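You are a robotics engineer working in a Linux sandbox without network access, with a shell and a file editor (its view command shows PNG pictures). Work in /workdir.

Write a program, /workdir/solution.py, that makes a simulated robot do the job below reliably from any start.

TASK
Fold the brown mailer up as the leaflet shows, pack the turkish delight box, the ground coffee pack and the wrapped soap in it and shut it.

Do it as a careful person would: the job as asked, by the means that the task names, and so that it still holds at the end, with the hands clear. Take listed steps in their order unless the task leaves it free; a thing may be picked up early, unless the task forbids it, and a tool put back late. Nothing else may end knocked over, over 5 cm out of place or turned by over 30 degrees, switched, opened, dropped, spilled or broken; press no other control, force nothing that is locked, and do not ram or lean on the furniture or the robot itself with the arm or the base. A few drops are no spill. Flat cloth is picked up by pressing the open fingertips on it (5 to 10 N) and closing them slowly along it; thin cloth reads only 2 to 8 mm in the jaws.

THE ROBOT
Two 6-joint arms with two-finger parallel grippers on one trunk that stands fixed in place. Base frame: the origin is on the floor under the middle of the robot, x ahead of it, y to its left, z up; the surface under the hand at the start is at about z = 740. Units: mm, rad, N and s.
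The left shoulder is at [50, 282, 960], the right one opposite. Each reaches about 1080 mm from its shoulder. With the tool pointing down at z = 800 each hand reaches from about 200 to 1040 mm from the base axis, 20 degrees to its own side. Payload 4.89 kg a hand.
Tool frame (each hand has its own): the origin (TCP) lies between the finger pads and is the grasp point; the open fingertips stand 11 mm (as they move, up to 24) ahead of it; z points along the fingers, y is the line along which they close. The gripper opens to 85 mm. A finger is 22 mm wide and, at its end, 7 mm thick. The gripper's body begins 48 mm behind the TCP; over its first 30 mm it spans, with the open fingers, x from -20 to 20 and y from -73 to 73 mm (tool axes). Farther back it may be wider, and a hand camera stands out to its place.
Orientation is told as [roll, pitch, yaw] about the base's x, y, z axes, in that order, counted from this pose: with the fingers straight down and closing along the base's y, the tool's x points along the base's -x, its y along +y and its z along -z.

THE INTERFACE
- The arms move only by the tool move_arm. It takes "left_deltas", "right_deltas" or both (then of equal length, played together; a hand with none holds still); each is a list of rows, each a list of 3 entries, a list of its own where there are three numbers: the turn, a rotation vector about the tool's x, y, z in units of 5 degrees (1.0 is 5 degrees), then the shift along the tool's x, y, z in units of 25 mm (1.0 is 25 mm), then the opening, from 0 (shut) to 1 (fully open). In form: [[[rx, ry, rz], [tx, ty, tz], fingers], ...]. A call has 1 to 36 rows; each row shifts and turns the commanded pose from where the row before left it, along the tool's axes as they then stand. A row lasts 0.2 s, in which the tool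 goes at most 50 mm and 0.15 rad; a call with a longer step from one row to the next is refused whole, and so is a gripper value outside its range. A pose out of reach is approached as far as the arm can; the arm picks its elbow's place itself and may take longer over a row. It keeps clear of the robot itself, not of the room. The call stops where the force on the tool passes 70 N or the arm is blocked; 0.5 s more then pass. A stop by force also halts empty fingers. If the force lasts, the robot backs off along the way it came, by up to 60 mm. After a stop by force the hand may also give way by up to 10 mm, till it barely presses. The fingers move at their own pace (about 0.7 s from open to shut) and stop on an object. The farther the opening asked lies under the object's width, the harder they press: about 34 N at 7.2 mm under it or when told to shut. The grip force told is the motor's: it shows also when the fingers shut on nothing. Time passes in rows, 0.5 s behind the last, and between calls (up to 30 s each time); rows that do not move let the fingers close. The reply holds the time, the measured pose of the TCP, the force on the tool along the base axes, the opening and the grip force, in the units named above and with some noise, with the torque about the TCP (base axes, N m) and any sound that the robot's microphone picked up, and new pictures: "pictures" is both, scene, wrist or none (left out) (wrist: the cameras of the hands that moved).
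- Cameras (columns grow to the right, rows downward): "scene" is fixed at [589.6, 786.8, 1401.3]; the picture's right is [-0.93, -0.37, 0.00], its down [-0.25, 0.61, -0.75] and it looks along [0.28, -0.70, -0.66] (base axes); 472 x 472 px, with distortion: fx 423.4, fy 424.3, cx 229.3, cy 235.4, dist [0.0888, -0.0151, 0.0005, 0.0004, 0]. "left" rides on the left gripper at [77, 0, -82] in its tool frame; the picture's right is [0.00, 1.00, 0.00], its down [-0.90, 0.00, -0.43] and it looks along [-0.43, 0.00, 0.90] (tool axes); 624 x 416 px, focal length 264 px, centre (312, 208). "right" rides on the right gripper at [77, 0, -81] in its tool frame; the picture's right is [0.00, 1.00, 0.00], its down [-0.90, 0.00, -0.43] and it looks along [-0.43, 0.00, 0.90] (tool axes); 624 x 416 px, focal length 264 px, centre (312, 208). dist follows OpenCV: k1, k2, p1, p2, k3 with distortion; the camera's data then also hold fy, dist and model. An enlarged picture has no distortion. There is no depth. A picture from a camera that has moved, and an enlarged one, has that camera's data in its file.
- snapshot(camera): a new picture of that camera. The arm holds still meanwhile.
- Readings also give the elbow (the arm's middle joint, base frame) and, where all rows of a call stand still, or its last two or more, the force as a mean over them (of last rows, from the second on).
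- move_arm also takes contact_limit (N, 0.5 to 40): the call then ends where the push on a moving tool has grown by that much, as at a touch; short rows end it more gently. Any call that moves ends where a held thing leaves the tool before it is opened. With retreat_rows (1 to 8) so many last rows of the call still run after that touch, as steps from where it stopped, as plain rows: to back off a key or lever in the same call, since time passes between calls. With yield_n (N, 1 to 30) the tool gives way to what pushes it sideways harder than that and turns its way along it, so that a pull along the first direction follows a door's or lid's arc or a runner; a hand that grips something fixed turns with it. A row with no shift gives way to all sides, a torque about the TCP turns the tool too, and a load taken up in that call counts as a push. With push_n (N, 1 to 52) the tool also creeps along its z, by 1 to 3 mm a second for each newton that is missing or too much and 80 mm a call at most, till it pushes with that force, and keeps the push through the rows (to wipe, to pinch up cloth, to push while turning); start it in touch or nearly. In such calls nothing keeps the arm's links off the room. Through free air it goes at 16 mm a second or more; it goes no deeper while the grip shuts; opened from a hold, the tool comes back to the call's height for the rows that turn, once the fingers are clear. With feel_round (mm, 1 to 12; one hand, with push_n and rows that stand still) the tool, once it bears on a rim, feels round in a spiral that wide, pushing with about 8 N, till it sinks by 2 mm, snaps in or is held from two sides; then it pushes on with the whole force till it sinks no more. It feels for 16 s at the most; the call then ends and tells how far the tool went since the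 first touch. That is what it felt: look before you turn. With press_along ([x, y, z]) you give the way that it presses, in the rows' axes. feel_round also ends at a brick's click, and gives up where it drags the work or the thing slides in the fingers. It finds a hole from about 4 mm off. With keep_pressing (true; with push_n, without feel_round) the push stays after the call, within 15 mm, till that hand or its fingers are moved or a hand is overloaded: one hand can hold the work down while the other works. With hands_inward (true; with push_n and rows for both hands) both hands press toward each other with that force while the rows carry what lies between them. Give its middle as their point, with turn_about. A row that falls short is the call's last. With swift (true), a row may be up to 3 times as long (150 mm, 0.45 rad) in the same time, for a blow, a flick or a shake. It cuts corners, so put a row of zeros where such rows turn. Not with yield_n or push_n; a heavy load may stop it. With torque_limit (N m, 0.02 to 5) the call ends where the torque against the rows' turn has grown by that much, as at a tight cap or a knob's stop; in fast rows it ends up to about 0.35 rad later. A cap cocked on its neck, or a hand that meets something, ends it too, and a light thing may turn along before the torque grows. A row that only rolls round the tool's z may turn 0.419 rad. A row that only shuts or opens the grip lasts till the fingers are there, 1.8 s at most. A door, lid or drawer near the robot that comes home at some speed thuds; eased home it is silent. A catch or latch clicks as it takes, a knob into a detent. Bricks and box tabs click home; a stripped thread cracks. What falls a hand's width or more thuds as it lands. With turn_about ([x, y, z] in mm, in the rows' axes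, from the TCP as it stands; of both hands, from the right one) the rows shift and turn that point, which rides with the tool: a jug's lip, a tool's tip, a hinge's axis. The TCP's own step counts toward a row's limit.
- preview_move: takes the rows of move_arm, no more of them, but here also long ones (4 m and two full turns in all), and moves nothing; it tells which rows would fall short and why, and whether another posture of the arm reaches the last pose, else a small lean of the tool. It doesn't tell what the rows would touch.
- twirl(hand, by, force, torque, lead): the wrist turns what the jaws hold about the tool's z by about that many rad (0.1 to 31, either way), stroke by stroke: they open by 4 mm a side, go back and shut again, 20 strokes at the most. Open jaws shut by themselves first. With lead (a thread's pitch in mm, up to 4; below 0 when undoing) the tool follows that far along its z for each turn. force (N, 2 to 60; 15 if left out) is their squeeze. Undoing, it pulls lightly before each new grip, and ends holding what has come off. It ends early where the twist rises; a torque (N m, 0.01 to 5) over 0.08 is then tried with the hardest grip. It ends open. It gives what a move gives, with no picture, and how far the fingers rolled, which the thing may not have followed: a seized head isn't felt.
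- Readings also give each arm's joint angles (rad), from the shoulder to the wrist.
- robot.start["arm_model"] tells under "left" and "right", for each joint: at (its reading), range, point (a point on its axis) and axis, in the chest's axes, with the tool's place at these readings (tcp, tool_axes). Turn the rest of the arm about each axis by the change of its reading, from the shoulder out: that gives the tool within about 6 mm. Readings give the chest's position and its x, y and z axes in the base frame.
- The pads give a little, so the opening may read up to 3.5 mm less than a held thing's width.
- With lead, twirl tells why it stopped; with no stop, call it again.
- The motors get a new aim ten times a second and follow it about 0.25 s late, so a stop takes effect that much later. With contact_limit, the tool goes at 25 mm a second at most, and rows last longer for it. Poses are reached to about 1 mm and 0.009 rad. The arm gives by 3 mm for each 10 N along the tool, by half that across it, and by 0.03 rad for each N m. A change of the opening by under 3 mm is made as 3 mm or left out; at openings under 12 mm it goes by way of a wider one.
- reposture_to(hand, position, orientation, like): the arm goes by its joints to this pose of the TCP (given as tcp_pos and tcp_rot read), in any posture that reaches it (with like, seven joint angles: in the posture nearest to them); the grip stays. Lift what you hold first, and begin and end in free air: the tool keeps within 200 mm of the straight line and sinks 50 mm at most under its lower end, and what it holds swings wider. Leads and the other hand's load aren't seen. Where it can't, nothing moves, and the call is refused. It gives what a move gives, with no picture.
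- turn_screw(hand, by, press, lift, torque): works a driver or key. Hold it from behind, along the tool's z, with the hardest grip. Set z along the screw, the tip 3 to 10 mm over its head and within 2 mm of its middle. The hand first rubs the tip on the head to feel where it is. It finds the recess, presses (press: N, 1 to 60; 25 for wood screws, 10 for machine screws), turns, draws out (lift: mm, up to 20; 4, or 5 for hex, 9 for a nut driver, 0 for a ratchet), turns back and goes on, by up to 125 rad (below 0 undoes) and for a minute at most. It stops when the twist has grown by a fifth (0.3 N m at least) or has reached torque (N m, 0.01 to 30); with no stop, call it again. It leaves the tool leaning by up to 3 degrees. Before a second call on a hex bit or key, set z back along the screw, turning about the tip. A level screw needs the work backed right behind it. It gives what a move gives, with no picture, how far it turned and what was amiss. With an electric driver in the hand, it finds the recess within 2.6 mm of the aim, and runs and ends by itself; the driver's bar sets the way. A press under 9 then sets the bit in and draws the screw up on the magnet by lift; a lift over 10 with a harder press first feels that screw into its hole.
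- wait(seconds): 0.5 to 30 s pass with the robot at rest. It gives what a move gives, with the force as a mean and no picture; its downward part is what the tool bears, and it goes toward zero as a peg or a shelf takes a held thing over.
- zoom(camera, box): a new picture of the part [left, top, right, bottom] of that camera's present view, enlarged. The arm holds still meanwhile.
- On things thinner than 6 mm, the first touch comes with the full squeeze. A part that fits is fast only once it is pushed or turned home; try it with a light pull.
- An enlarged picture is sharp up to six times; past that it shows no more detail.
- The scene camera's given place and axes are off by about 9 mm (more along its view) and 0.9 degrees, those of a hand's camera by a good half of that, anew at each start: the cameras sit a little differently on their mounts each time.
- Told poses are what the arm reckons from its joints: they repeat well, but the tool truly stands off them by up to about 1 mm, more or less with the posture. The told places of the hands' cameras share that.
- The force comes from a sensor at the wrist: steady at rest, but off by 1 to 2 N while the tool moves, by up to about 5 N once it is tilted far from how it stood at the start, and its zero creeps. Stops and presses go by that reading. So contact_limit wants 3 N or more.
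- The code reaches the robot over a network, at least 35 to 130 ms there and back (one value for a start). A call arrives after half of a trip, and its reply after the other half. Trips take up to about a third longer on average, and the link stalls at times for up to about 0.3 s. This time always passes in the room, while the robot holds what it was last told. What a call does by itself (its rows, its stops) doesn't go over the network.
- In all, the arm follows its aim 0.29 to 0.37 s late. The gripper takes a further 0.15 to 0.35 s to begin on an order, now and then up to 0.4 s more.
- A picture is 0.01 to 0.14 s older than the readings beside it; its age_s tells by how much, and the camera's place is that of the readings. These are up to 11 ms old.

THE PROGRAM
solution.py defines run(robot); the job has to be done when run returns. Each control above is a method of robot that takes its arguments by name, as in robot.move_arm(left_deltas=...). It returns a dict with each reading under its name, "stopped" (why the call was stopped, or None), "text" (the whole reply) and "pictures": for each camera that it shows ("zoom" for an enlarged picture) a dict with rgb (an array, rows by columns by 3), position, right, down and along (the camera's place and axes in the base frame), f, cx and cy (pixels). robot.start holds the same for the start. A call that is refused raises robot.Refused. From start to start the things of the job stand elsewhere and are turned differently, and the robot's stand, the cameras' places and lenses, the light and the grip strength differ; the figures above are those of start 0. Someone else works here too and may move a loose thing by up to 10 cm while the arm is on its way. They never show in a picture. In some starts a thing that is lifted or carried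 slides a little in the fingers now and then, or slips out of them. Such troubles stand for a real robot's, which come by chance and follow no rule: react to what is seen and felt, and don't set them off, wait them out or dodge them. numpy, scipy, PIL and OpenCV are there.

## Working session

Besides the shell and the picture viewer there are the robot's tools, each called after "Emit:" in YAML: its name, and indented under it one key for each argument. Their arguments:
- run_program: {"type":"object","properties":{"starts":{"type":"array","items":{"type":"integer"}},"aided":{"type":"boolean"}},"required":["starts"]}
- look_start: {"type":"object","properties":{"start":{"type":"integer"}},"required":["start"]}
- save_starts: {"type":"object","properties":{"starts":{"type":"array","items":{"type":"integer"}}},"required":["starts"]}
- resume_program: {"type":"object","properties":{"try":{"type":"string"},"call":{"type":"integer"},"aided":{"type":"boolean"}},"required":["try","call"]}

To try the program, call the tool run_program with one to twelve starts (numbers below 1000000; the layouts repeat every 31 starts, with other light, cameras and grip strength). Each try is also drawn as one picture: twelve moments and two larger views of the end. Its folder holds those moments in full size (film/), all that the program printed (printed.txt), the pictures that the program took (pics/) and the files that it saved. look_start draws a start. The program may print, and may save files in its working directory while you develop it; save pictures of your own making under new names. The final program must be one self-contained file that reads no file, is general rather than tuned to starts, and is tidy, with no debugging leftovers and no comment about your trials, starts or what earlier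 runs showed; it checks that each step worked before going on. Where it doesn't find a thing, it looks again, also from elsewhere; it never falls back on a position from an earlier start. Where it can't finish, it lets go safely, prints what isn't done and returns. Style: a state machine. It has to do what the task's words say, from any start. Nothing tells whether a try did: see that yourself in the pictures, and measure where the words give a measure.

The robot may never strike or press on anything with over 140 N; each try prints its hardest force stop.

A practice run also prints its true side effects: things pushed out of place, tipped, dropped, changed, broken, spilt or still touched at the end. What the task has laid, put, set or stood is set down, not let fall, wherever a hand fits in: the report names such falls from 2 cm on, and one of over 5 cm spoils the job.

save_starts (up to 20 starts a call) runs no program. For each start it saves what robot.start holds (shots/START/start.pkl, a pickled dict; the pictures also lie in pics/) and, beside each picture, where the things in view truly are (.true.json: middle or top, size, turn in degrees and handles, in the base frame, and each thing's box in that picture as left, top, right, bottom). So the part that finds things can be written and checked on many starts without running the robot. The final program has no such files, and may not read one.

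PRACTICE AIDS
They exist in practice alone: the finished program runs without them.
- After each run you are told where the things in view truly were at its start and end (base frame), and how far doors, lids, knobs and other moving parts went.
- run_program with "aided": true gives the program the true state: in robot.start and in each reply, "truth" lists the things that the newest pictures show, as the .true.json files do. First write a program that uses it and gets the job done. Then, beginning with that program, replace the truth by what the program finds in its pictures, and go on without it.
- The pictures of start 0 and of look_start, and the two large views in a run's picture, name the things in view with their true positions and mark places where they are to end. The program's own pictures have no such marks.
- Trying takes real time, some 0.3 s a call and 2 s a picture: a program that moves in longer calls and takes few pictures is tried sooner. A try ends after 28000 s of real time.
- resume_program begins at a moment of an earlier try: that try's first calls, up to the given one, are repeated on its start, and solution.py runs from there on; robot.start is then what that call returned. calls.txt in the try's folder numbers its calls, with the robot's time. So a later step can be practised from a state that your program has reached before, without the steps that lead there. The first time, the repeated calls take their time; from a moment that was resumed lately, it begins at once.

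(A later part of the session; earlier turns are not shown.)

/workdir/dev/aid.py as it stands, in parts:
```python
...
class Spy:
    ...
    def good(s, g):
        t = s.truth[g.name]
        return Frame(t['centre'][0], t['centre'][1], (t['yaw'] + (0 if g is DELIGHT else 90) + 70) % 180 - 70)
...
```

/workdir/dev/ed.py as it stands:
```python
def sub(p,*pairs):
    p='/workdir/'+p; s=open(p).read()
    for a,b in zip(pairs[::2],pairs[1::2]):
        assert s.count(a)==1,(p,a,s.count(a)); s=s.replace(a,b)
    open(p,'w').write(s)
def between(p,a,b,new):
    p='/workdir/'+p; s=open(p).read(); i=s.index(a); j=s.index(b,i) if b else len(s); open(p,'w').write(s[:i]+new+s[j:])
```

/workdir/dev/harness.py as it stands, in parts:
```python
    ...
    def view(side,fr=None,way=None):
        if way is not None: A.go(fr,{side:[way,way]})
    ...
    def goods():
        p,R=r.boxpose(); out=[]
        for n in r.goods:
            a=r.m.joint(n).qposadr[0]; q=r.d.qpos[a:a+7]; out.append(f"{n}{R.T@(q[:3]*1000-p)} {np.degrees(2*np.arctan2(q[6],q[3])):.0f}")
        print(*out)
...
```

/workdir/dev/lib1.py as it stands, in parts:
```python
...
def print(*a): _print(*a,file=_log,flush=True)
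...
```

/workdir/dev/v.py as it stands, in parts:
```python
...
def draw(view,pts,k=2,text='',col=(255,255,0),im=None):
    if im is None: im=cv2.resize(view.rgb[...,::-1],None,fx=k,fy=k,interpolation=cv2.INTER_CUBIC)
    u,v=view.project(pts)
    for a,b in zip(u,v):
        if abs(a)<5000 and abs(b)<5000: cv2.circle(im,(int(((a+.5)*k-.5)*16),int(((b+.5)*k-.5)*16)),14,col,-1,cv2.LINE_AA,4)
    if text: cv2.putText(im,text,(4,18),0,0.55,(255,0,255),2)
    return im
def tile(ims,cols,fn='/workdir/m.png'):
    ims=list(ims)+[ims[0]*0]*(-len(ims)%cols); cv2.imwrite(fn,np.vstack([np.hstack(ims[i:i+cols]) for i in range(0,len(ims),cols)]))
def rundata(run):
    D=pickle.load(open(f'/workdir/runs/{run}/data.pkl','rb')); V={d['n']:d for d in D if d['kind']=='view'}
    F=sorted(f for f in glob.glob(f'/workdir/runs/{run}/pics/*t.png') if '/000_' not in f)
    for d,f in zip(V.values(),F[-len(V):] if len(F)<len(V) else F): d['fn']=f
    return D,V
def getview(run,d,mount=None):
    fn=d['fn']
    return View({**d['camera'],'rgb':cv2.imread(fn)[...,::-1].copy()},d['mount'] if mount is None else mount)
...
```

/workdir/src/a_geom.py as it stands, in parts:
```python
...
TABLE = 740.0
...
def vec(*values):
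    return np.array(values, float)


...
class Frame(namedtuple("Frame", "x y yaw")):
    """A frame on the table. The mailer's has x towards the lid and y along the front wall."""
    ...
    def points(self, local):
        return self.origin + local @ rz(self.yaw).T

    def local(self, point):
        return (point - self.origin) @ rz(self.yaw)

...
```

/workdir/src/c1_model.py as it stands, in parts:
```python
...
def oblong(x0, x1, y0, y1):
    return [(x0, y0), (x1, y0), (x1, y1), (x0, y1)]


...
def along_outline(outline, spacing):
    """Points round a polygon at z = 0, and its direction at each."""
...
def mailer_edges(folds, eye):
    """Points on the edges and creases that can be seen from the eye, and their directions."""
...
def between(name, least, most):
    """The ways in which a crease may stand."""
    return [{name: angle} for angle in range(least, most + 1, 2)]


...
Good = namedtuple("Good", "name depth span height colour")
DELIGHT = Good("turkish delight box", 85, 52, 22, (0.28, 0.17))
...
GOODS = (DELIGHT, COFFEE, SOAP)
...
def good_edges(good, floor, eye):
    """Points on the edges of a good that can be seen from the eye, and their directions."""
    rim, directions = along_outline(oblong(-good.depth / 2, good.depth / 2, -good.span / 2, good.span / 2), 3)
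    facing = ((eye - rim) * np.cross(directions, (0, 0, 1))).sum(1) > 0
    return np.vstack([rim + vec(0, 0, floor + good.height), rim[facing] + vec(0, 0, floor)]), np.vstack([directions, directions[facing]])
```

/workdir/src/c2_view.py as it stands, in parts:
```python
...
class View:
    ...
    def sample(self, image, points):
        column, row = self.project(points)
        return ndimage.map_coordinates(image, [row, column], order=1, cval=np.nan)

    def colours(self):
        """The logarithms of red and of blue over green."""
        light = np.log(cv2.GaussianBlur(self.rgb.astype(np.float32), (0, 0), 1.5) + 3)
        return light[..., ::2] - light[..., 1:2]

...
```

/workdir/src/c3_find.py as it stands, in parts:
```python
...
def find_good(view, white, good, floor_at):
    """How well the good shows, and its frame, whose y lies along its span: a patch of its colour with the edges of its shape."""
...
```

```bash
cd /workdir; grep -B1 '^  WRONG' runs/023_start6/log.txt; cat > /tmp/q.py <<'P'
exec(open('/workdir/dev/v.py').read())
ims=[]
def show(run,n,what):
    D,V=rundata(run); d=V[n]; v=getview(run,d); im=v.rgb[...,::-1].copy()
    for e in D:
        if e.get('n')==n and e['kind']=='mailer':
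            fr=Frame(*e['got'][0]); im=draw(v,fr.points(mailer_edges(e['got'][1],fr.local(v.eye))[0]),1,im=im)
        if e.get('n')==n and e['kind']=='good' and e['got'][1]:
            g=[g for g in GOODS if g.name==e['good']][0]; fr=Frame(*e['got'][1]); im=draw(v,fr.points(good_edges(g,4,fr.local(v.eye))[0]),1,im=im)
    cv2.putText(im,f'{run} {n} {what} {d["who"]}',(4,18),0,0.55,(255,0,255),2); ims.append(im)
show('023_start1',303,'coffee');show('023_start10',281,'coffee');show('023_start4',281,'coffee');show('023_start8',353,'coffee');show('023_start4',248,'delight')
show('023_start10',359,'TF');show('023_start2',359,'TF');show('023_start7',169,'RFE')
D,V=rundata('023_start6'); n=[n for n,d in V.items() if d['who']=='survey'][-1]; show('023_start6',n,'tray')
tile(ims,3)
P
python3 /tmp/q.py
```

```text
  TRAY (728.2,-202.6,-0.2) ([714.0, -209.0, 747.0], 88.0)
  WRONG
```

View /workdir/m.png

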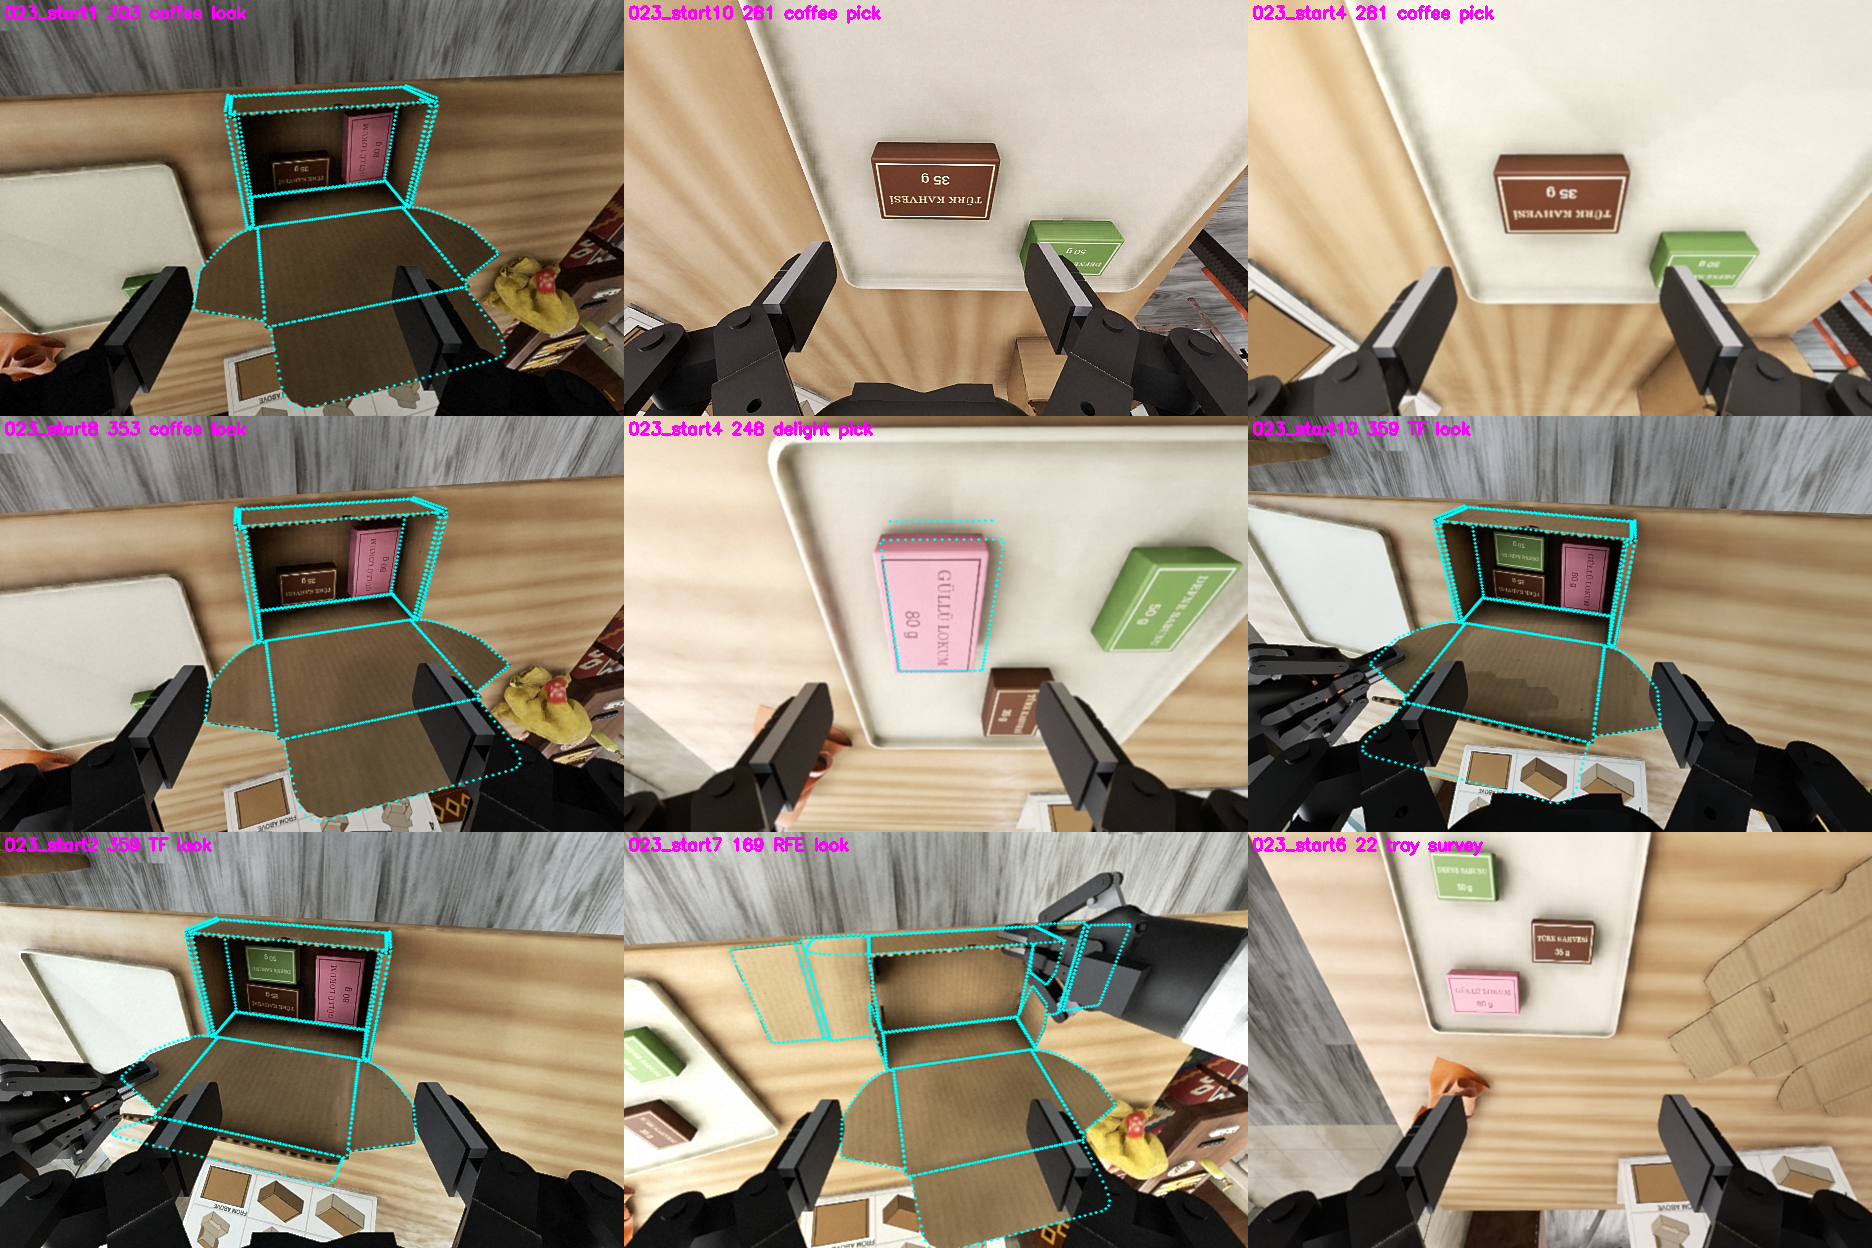

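```bash
cd /workdir; cat > dev/goods.py <<'P'
exec(open('/workdir/dev/v.py').read())
def good_cases(runs):
    for run in runs:
        D,V=rundata(run)
        for e in D:
            if e['kind']=='good':
                d=V[e['n']]; g=[g for g in GOODS if g.name==e['good']][0]; t=d['truth'].get(g.name)
                if t and g.name in d['fresh']: yield run,d,g,Frame(*t['centre'][:2],t['yaw']+(0 if g is DELIGHT else 90)),t['centre'][2]-TABLE-g.height/2
RUNS=[r.split('/')[-1] for r in sorted(glob.glob('/workdir/runs/02[13]_*'))]
P
cat > /tmp/q.py <<'P'
exec(open('/workdir/dev/goods.py').read())
np.set_printoptions(precision=2)
R={}
for run,d,g,fr,z in good_cases(RUNS):
    v=getview(run,d); C=v.colours()-d['white']
    face=fr.points(np.array([(x*g.depth,y*g.span,z+g.height) for x in np.linspace(-.4,.4,15) for y in np.linspace(-.4,.4,15)]))
    c=np.array([v.sample(C[...,i],face) for i in(0,1)]); kind='box' if d['who']=='look' else 'near' if v.eye[2]<TABLE+260 else 'far'
    R.setdefault((g.name,kind),[]).append((run[-2:],np.nanmedian(c,1),int(np.nanmedian(v.sample(v.rgb.mean(2),face)))))
for k in sorted(R): print(k,*[f'{a[1][0]:.2f},{a[1][1]:.2f}/{a[2]}' for a in R[k]])
# rectified top faces
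ims=[]
for run,d,g,fr,z in good_cases(['023_start2','023_start9']):
    v=getview(run,d)
    if v.eye[2]<TABLE+260:
        P=np.array([[(x,y,z+g.height) for y in np.arange(-50,50,0.25)] for x in np.arange(-50,50,0.25)])
        im=np.dstack([v.sample(v.rgb[...,i].astype(float),fr.points(P)) for i in(2,1,0)]); im=np.nan_to_num(im).astype(np.uint8).copy()
        cv2.rectangle(im,(int(200-2*g.span),int(200-2*g.depth)),(int(200+2*g.span),int(200+2*g.depth)),(255,255,0),1); ims.append(im)
tile(ims,3)
P
python3 /tmp/q.py
```

```text
('ground coffee pack', 'box') 0.47,-0.39/21 0.49,-0.36/39 0.45,-0.40/40 0.48,-0.41/32 0.41,-0.34/52 0.46,-0.35/42 0.43,-0.35/45 0.45,-0.37/36 0.46,-0.36/47
('ground coffee pack', 'far') 0.28,-0.11/90 0.25,-0.11/93 0.25,-0.11/68 0.34,-0.15/86 0.28,-0.13/98 0.30,-0.11/72 0.30,-0.18/94 0.29,-0.10/97 0.33,-0.17/81 0.28,-0.11/93 0.27,-0.10/102
('ground coffee pack', 'near') 0.37,-0.13/86 0.31,-0.11/87 0.32,-0.12/65 0.50,-0.27/69 0.37,-0.15/81 0.37,-0.12/70 0.45,-0.28/82 0.35,-0.11/95 0.36,-0.13/82 0.35,-0.12/85 0.32,-0.08/107
('turkish delight box', 'box') 0.49,0.25/118 0.46,0.20/138 0.40,0.16/137 0.47,0.22/99 0.42,0.18/162 0.45,0.21/129 0.43,0.20/149 0.44,0.21/134 0.43,0.20/162
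('turkish delight box', 'far') 0.21,0.17/199 0.21,0.19/202 0.30,0.25/165 0.18,0.15/202 0.20,0.13/176 0.22,0.18/161 0.16,0.12/231 0.21,0.18/197 0.16,0.15/228 0.22,0.18/185 0.15,0.16/230
('turkish delight box', 'near') 0.25,0.18/187 0.24,0.20/197 0.35,0.26/170 0.20,0.16/204 0.24,0.15/159 0.25,0.19/158 0.20,0.13/219 0.24,0.19/182 0.23,0.17/195 0.26,0.19/189 0.24,0.17/205
('wrapped soap', 'box') -0.32,-0.51/60 -0.24,-0.52/89 -0.21,-0.50/86 -0.25,-0.50/75 -0.21,-0.46/100 -0.26,-0.47/88 -0.23,-0.48/95 -0.25,-0.49/83 -0.23,-0.50/106
('wrapped soap', 'far') -0.19,-0.32/148 -0.21,-0.32/146 -0.28,-0.34/108 -0.22,-0.40/132 -0.15,-0.30/120 -0.20,-0.33/118 -0.16,-0.34/153 -0.21,-0.33/138 -0.18,-0.30/165 -0.21,-0.33/133 -0.17,-0.30/168
('wrapped soap', 'near') -0.23,-0.42/132 -0.25,-0.39/136 -0.34,-0.45/95 -0.26,-0.50/119 -0.18,-0.39/123 -0.24,-0.42/108 -0.21,-0.46/142 -0.25,-0.41/129 -0.19,-0.31/165 -0.26,-0.44/113 -0.21,-0.38/152
```

View /workdir/m.png

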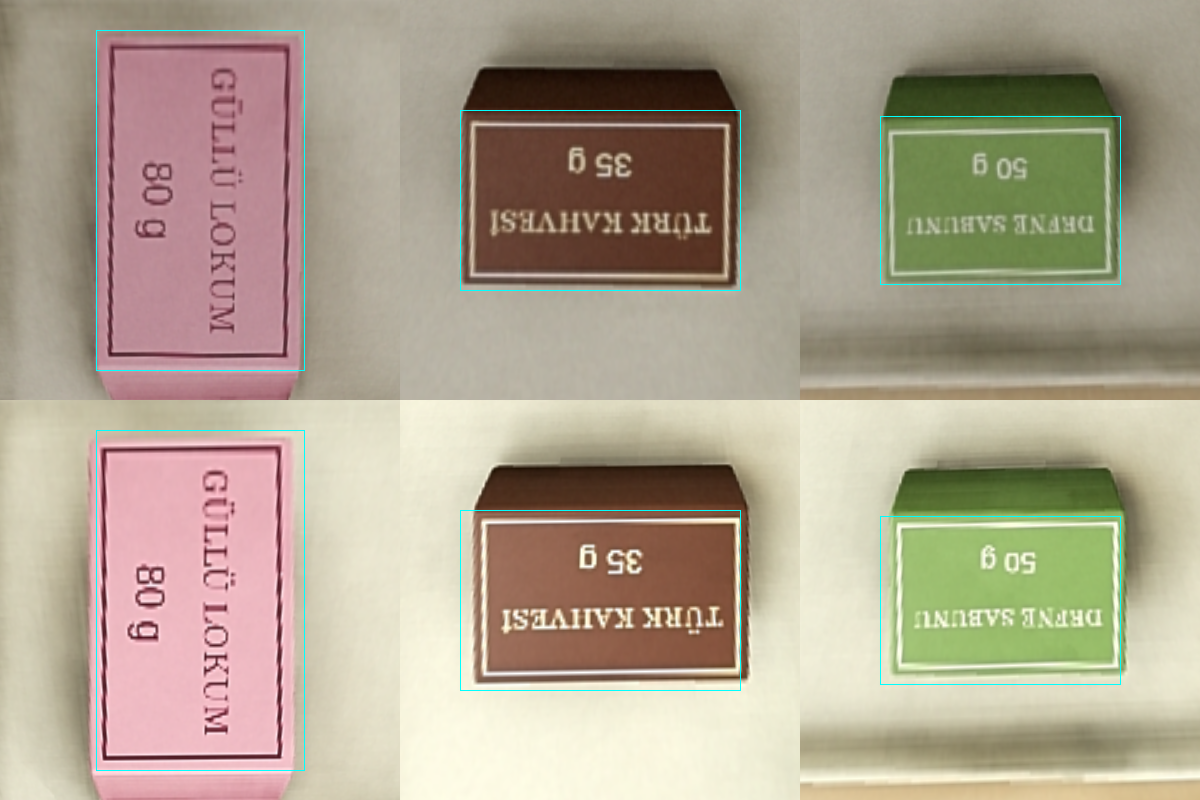

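```bash
cd /workdir; cat > /tmp/e3.py <<'P'
exec(open('/workdir/dev/ed.py').read())
between('src/c1_model.py','Good = namedtuple',None,'''Good = namedtuple("Good", "name depth span height hue")
DELIGHT = Good("turkish delight box", 85, 52, 22, 38)
COFFEE = Good("ground coffee pack", 45, 70, 20, -27)
SOAP = Good("wrapped soap", 42, 60, 20, -124)
GOODS = (DELIGHT, COFFEE, SOAP)
CARD_COLOUR, TINT_IN_BOX = vec(0.11, -0.2), vec(0.12, -0.11)
TRAY_HALF, TRAY_FLOOR = 127, 4


def good_edges(good, floor, eye):
    """Points on the printed border and on the outline of a good, seen from the eye, and their directions."""
    (rim, rim_directions), (border, border_directions) = (
        along_outline(oblong(inset - good.depth / 2, good.depth / 2 - inset, inset - good.span / 2, good.span / 2 - inset), spacing)
        for inset, spacing in ((0, 5), (3.3, 2.5)))
    rim[:, 2] = floor + good.height * (((eye - rim) * np.cross(rim_directions, (0, 0, 1))).sum(1) < 0)
    border[:, 2] = floor + good.height
    return np.vstack([rim, border]), np.vstack([rim_directions, border_directions])
''')
between('src/c3_find.py','    offset = view.colours()','    count, _, stats','''    colour = (view.colours() - white) @ (1, 1j) / np.exp(1j * np.radians(good.hue))
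    like = ((np.abs(np.angle(colour, deg=True)) < 20) & (np.abs(colour) > 0.12)).astype(np.float32)
''')
P
python3 /tmp/e3.py; grep -n TRAY_RIM src/*; cat >> dev/goods.py <<'P'
def floor_fn(d):
    box=Frame(*d['box']); table=Frame(*d['table']); tray=Frame(*d['tray'])
    def outside(point):
        x,y,_=table.local(point)
        if not 0<x<450 or np.abs(box.local(point)[:2]/(70,105)).max()<1 or abs(y-tray.y)>400: return None
        return TRAY_FLOOR if np.abs(tray.local(point)[:2]).max()<TRAY_HALF else 0
    return outside if d['who']!='look' else (lambda p: 3 if np.abs(box.local(p)[:2]/(60,90)).max()<1 else None)
def evaluate(runs):
    R={}
    for run in runs:
        D,V=rundata(run)
        for n in sorted({e['n'] for e in D if e['kind']=='good'}):
            d=V[n]; v=getview(run,d); fl=floor_fn(d); kind='box' if d['who']=='look' else 'near' if v.eye[2]<TABLE+260 else 'far'
            target=[e['good'] for e in D if e['kind']=='good' and e['n']==n][0]
            for g in GOODS:
                t=d['truth'][g.name]; fr=Frame(*t['centre'][:2],t['yaw']+(0 if g is DELIGHT else 90)); there=fl(fr.origin) is not None
                if there and kind=='near' and g.name!=target: continue
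                sc,got=find_good(v,d['white']+TINT_IN_BOX*(kind=='box'),g,fl)
                if not there: R.setdefault((g.name[-6:],kind,'absent'),[]).append((sc,0,0)); continue
                e=(99,99) if got is None else (np.hypot(got.x-fr.x,got.y-fr.y),abs((got.yaw-fr.yaw+90)%180-90))
                if e[0]>4.5 or e[1]>3: print('  bad',run,n,g.name,kind,f'{sc:.3f}',vec(*e))
                R.setdefault((g.name[-6:],kind,'there'),[]).append((sc,*e))
    for k in sorted(R): a=np.array(R[k]); print(k,len(a),'score min %.3f max %.3f'%(a[:,0].min(),a[:,0].max()),'err mean',a[:,1:].mean(0),'max',a[:,1:].max(0))
P
cat > /tmp/q.py <<'P'
exec(open('/workdir/dev/goods.py').read())
evaluate(RUNS)
P
time python3 /tmp/q.py
```

```text
('d soap', 'box', 'absent') 18 score min 0.000 max 0.000 err mean [0. 0.] max [0 0]
('d soap', 'box', 'there') 9 score min 0.182 max 0.211 err mean [1.9 0.5] max [3.5 1.2]
('d soap', 'far', 'there') 33 score min 0.214 max 0.251 err mean [1.3 0.5] max [2.4 1.6]
('d soap', 'near', 'there') 11 score min 0.213 max 0.280 err mean [1.3 0.5] max [2.8 0.9]
('e pack', 'box', 'absent') 9 score min 0.000 max 0.000 err mean [0. 0.] max [0 0]
('e pack', 'box', 'there') 18 score min 0.161 max 0.227 err mean [1.3 0.5] max [3.3 1.1]
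('e pack', 'far', 'absent') 11 score min 0.000 max 0.181 err mean [0. 0.] max [0. 0.]
('e pack', 'far', 'there') 22 score min 0.228 max 0.277 err mean [1.5 0.5] max [3.5 1.3]
('e pack', 'near', 'absent') 11 score min 0.000 max 0.159 err mean [0. 0.] max [0. 0.]
('e pack', 'near', 'there') 11 score min 0.212 max 0.274 err mean [1.4 0.4] max [2.8 0.6]
('ht box', 'box', 'there') 27 score min 0.150 max 0.194 err mean [1.6 0.4] max [3.7 1.3]
('ht box', 'far', 'absent') 22 score min 0.000 max 0.000 err mean [0. 0.] max [0 0]
('ht box', 'far', 'there') 11 score min 0.204 max 0.249 err mean [1.2 0.4] max [2.2 0.7]
('ht box', 'near', 'absent') 22 score min 0.000 max 0.000 err mean [0. 0.] max [0 0]
('ht box', 'near', 'there') 11 score min 0.170 max 0.223 err mean [1.5 0.4] max [4.3 0.6]
real	1m18.064s
user	1m3.297s
sys	0m0.779s
```

```bash
cd /workdir; ls; wc -l src/*; cat dev/mk.sh; cat dev/r_all.py
```

```text
__pycache__
dev
m.png
m_left.png
m_right.png
m_scene.png
pics
runs
shots
solution.py
src
start0
  117 src/a_geom.py
  129 src/b_arms.py
  127 src/c1_model.py
   57 src/c2_view.py
  120 src/c3_find.py
  269 src/d_job.py
  365 src/e_states.py
 1184 total
#!/bin/bash
# usage: mk.sh [run_file]  -> solution.py (clean without a run file)
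cd /workdir; if [ -z "$1" ]; then cat src/*.py > solution.py; else cat src/*.py dev/aid.py $1 > solution.py; fi; python3 -m py_compile solution.py && echo built
def run(robot):
    job, spy = instrument(robot)
    job.TRIES = 2
    job.run()
    if spy.aided: log(spy.peek())
```

```bash
cd /workdir; cat src/a_geom.py src/b_arms.py
```

```text
import re
from collections import namedtuple
from enum import Enum

import cv2
import numpy as np
from scipy import ndimage
from scipy.optimize import minimize
from scipy.spatial.transform import Rotation

TABLE = 740.0
LEFT, RIGHT = 1, -1
HAND = {LEFT: "left", RIGHT: "right"}
DOWN = np.diag([-1.0, 1.0, -1.0])


# ---------------------------------------------------------------- geometry

def vec(*values):
    return np.array(values, float)


def sin(degrees):
    return np.sin(np.radians(degrees))


def cos(degrees):
    return np.cos(np.radians(degrees))


def about(axis, degrees):
    return cv2.Rodrigues(np.radians(degrees) * vec(*axis))[0]


def rx(degrees):
    return about((1, 0, 0), degrees)


def ry(degrees):
    return about((0, 1, 0), degrees)


def rz(degrees):
    return about((0, 0, 1), degrees)


def tool(yaw=0, back=0, left=0):
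    """Tool axes: fingers down, turned by yaw, leaned to the back (+x), then to the left (+y)."""
    return rx(-left) @ ry(back) @ rz(yaw) @ DOWN


def ramp(value, knots, levels):
    return float(np.interp(value, knots, levels))


def tip_ahead(width):
    """How far the fingertips stand ahead of the TCP at this opening."""
    return np.sqrt(57.5 ** 2 - (37 - (85 - width) / 2) ** 2) - 33


class Way(namedtuple("Way", "tip axes width rows", defaults=(None, None, None))):
    """A waypoint: the middle between the fingertips, the tool's axes and the opening."""

    def shifted(self, *offset):
        return self._replace(tip=self.tip + vec(*offset), rows=None)

    def backed(self, distance):
        return self.shifted(*(-distance * self.axes[:, 2]))

    def opened(self, width, rows=None):
        return self._replace(width=width, rows=rows)

    def turned(self, turn, pivot):
        return Way(pivot + turn @ (self.tip - pivot), turn @ self.axes, self.width)


def touching(point, normal, axes, width=0):
    """The waypoint at which the shut fingertips just touch a face at this point."""
    corner = vec(11, 7 + width / 2, 0) * np.clip(-axes.T @ normal / 0.15, -1, 1)
    return Way(point - axes @ corner, axes, width)


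class Frame(namedtuple("Frame", "x y yaw")):
    """A frame on the table. The mailer's has x towards the lid and y along the front wall."""

    @property
    def origin(self):
        return vec(self.x, self.y, TABLE)

    def point(self, *local):
        return self.origin + rz(self.yaw) @ vec(*local)

    def points(self, local):
        return self.origin + local @ rz(self.yaw).T

    def local(self, point):
        return (point - self.origin) @ rz(self.yaw)

    def child(self, x, y, yaw=0):
        return Frame(*self.point(x, y, 0)[:2], self.yaw + yaw)

    def near(self, other, distance, turn):
        return np.linalg.norm(self.origin - other.origin) < distance and abs(self.yaw - other.yaw) < turn

    def way(self, way):
        return way._replace(tip=self.point(*way.tip), axes=rz(self.yaw) @ way.axes)

    def local_way(self, way):
        return Way(self.local(way.tip), rz(-self.yaw) @ way.axes, way.width)


ROOM = Frame(0.0, 0.0, 0.0)


class Trouble(Exception):
    """A step did not work."""


# ---------------------------------------------------------------- arms

Hold = namedtuple("Hold", "name least")


class Arms:
    """Moves the fingertips of both hands along waypoints."""

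    def __init__(self, robot):
        self.robot = robot
        self.reply = robot.start
        self.aim = {}
        for side in HAND:
            self.aim[side] = self.measured(side, 0 if self.grip(side) > 5 else min(85, self.width(side)))
        self.held = {}
        self.heard = ""

    def reading(self, side, name):
        return self.reply[f"{HAND[side]}_{name}"]

    def width(self, side):
        return self.reading(side, "grip_width")

    def grip(self, side):
        return self.reading(side, "finger_force")

    def force(self, side):
        return vec(*self.reading(side, "wrist_force"))

    def measured(self, side, width=None):
        width = self.aim[side].width if width is None else width
        axes = Rotation.from_euler("xyz", self.reading(side, "tcp_rot")).as_matrix() @ DOWN
        return Way(vec(*self.reading(side, "tcp_pos")) + axes[:, 2] * tip_ahead(width), axes, width)

    def where(self, side, frame=ROOM):
        return frame.local_way(self.aim[side])

    @staticmethod
    def spread(start, ways, step):
        """One waypoint for each row of a move."""
        rows = []
        for way in ways:
            turn = Rotation.from_matrix(start.axes.T @ way.axes).as_rotvec()
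            shift = way.tip - start.tip
            count = way.rows or int(np.ceil(max(1, np.linalg.norm(shift) / step - 0.01, np.linalg.norm(turn) / 0.14,
                                                abs(way.width - start.width) / 30)))
            for share in np.arange(1, count + 1) / count:
                rows.append(Way(start.tip + share * shift, start.axes @ Rotation.from_rotvec(share * turn).as_matrix(),
                                start.width + share * (way.width - start.width)))
            start = way
        return rows

    @staticmethod
    def deltas(start, rows):
        out = []
        for row in rows:
            turn = Rotation.from_matrix(start.axes.T @ row.axes).as_rotvec()
            shift = row.tip - row.axes[:, 2] * tip_ahead(row.width) - start.tip + start.axes[:, 2] * tip_ahead(start.width)
            out.append([(np.degrees(turn) / 5).tolist(), (start.axes.T @ shift / 25).tolist(), float(np.clip(row.width / 85, 0, 1))])
            start = row
        return out

    def go(self, frame, paths, step=44, **options):
        """Runs the paths {side: waypoints} together. Tells whether a touch ended them."""
        rows = {side: self.spread(self.aim[side], [frame.way(way) for way in ways], step) for side, ways in paths.items()}
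        count = max(map(len, rows.values()))
        rows = {side: path + path[-1:] * (count - len(path)) for side, path in rows.items()}
        done = 0
        while done < count:
            chunk = {side: path[done:done + 36] for side, path in rows.items()}
            deltas = {f"{HAND[side]}_deltas": self.deltas(self.aim[side], path) for side, path in chunk.items()}
            self.reply = self.robot.move_arm(**deltas, **options)
            self.heard += self.reply["text"]
            self.aim.update({side: path[-1] for side, path in chunk.items()})
            why, short = self.reply["stopped"], "out of reach" in self.reply["text"]
            found = re.search(r"stopped in row (\d+)", why or "")
            row = int(found.group(1)) if found else 36
            if why or short:
                for side in HAND if why else chunk:
                    self.aim[side] = self.measured(side, chunk[side][:row][-1].width if side in chunk else None)
            self.check_holds()
            done += row
            if why and "held thing left" in why:
                if done >= count:
                    self.go(ROOM, {side: [ROOM.local_way(path[-1])] for side, path in rows.items()})
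            elif why and "contact_limit" in options:
                return True
            elif why or short:
                raise Trouble(why or "a pose is out of reach")
        return False

    def settle(self, frame, paths):
        """A move that ends in free air, where the reckoned pose is pulled towards the measured one."""
        self.go(frame, {side: ways + ways[-1:] for side, ways in paths.items()})
        for side in paths:
            self.aim[side] = self.spread(self.measured(side), [self.aim[side]._replace(rows=3)], 1)[0]

    def take(self, side, name, least, most):
        """Notes that a hand holds a thing, if the jaws stand at its width."""
        if not (least <= self.width(side) <= most and self.grip(side) > 3):
            raise Trouble(f"the {HAND[side]} hand missed the {name}")
        self.held[side] = Hold(name, least)

    def holds(self, side, name):
        return side in self.held and self.held[side].name == name

    def check_holds(self):
        for side, hold in list(self.held.items()):
            if self.width(side) < hold.least or self.grip(side) < 3:
                del self.held[side]
                raise Trouble(f"the {hold.name} slipped out of the {HAND[side]} hand")

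    def press(self, side, force):
        """Presses straight down with the fingertips and keeps pressing, with no sideways strain."""
        options = dict(push_n=force, keep_pressing=True, press_along=(self.aim[side].axes.T @ vec(0, 0, -1)).tolist())
        self.go(ROOM, {side: [self.where(side)._replace(rows=6)]}, **options)
        strain = self.force(side) * vec(1, 1, 0)
        if np.linalg.norm(strain) > 0.15 * force:
            eased = self.where(side).shifted(*(0.3 * strain))
            self.go(ROOM, {side: [eased._replace(rows=2), eased._replace(rows=2)]}, **options)
        if self.force(side)[2] < 0.6 * force:
            raise Trouble("the fingertips do not bear on the card")

    def unpress(self, side, height=35):
        lifted = self.where(side).shifted(0, 0, height)
        self.go(ROOM, {side: [lifted._replace(rows=3), lifted]})
        self.aim[side] = self.measured(side)
```

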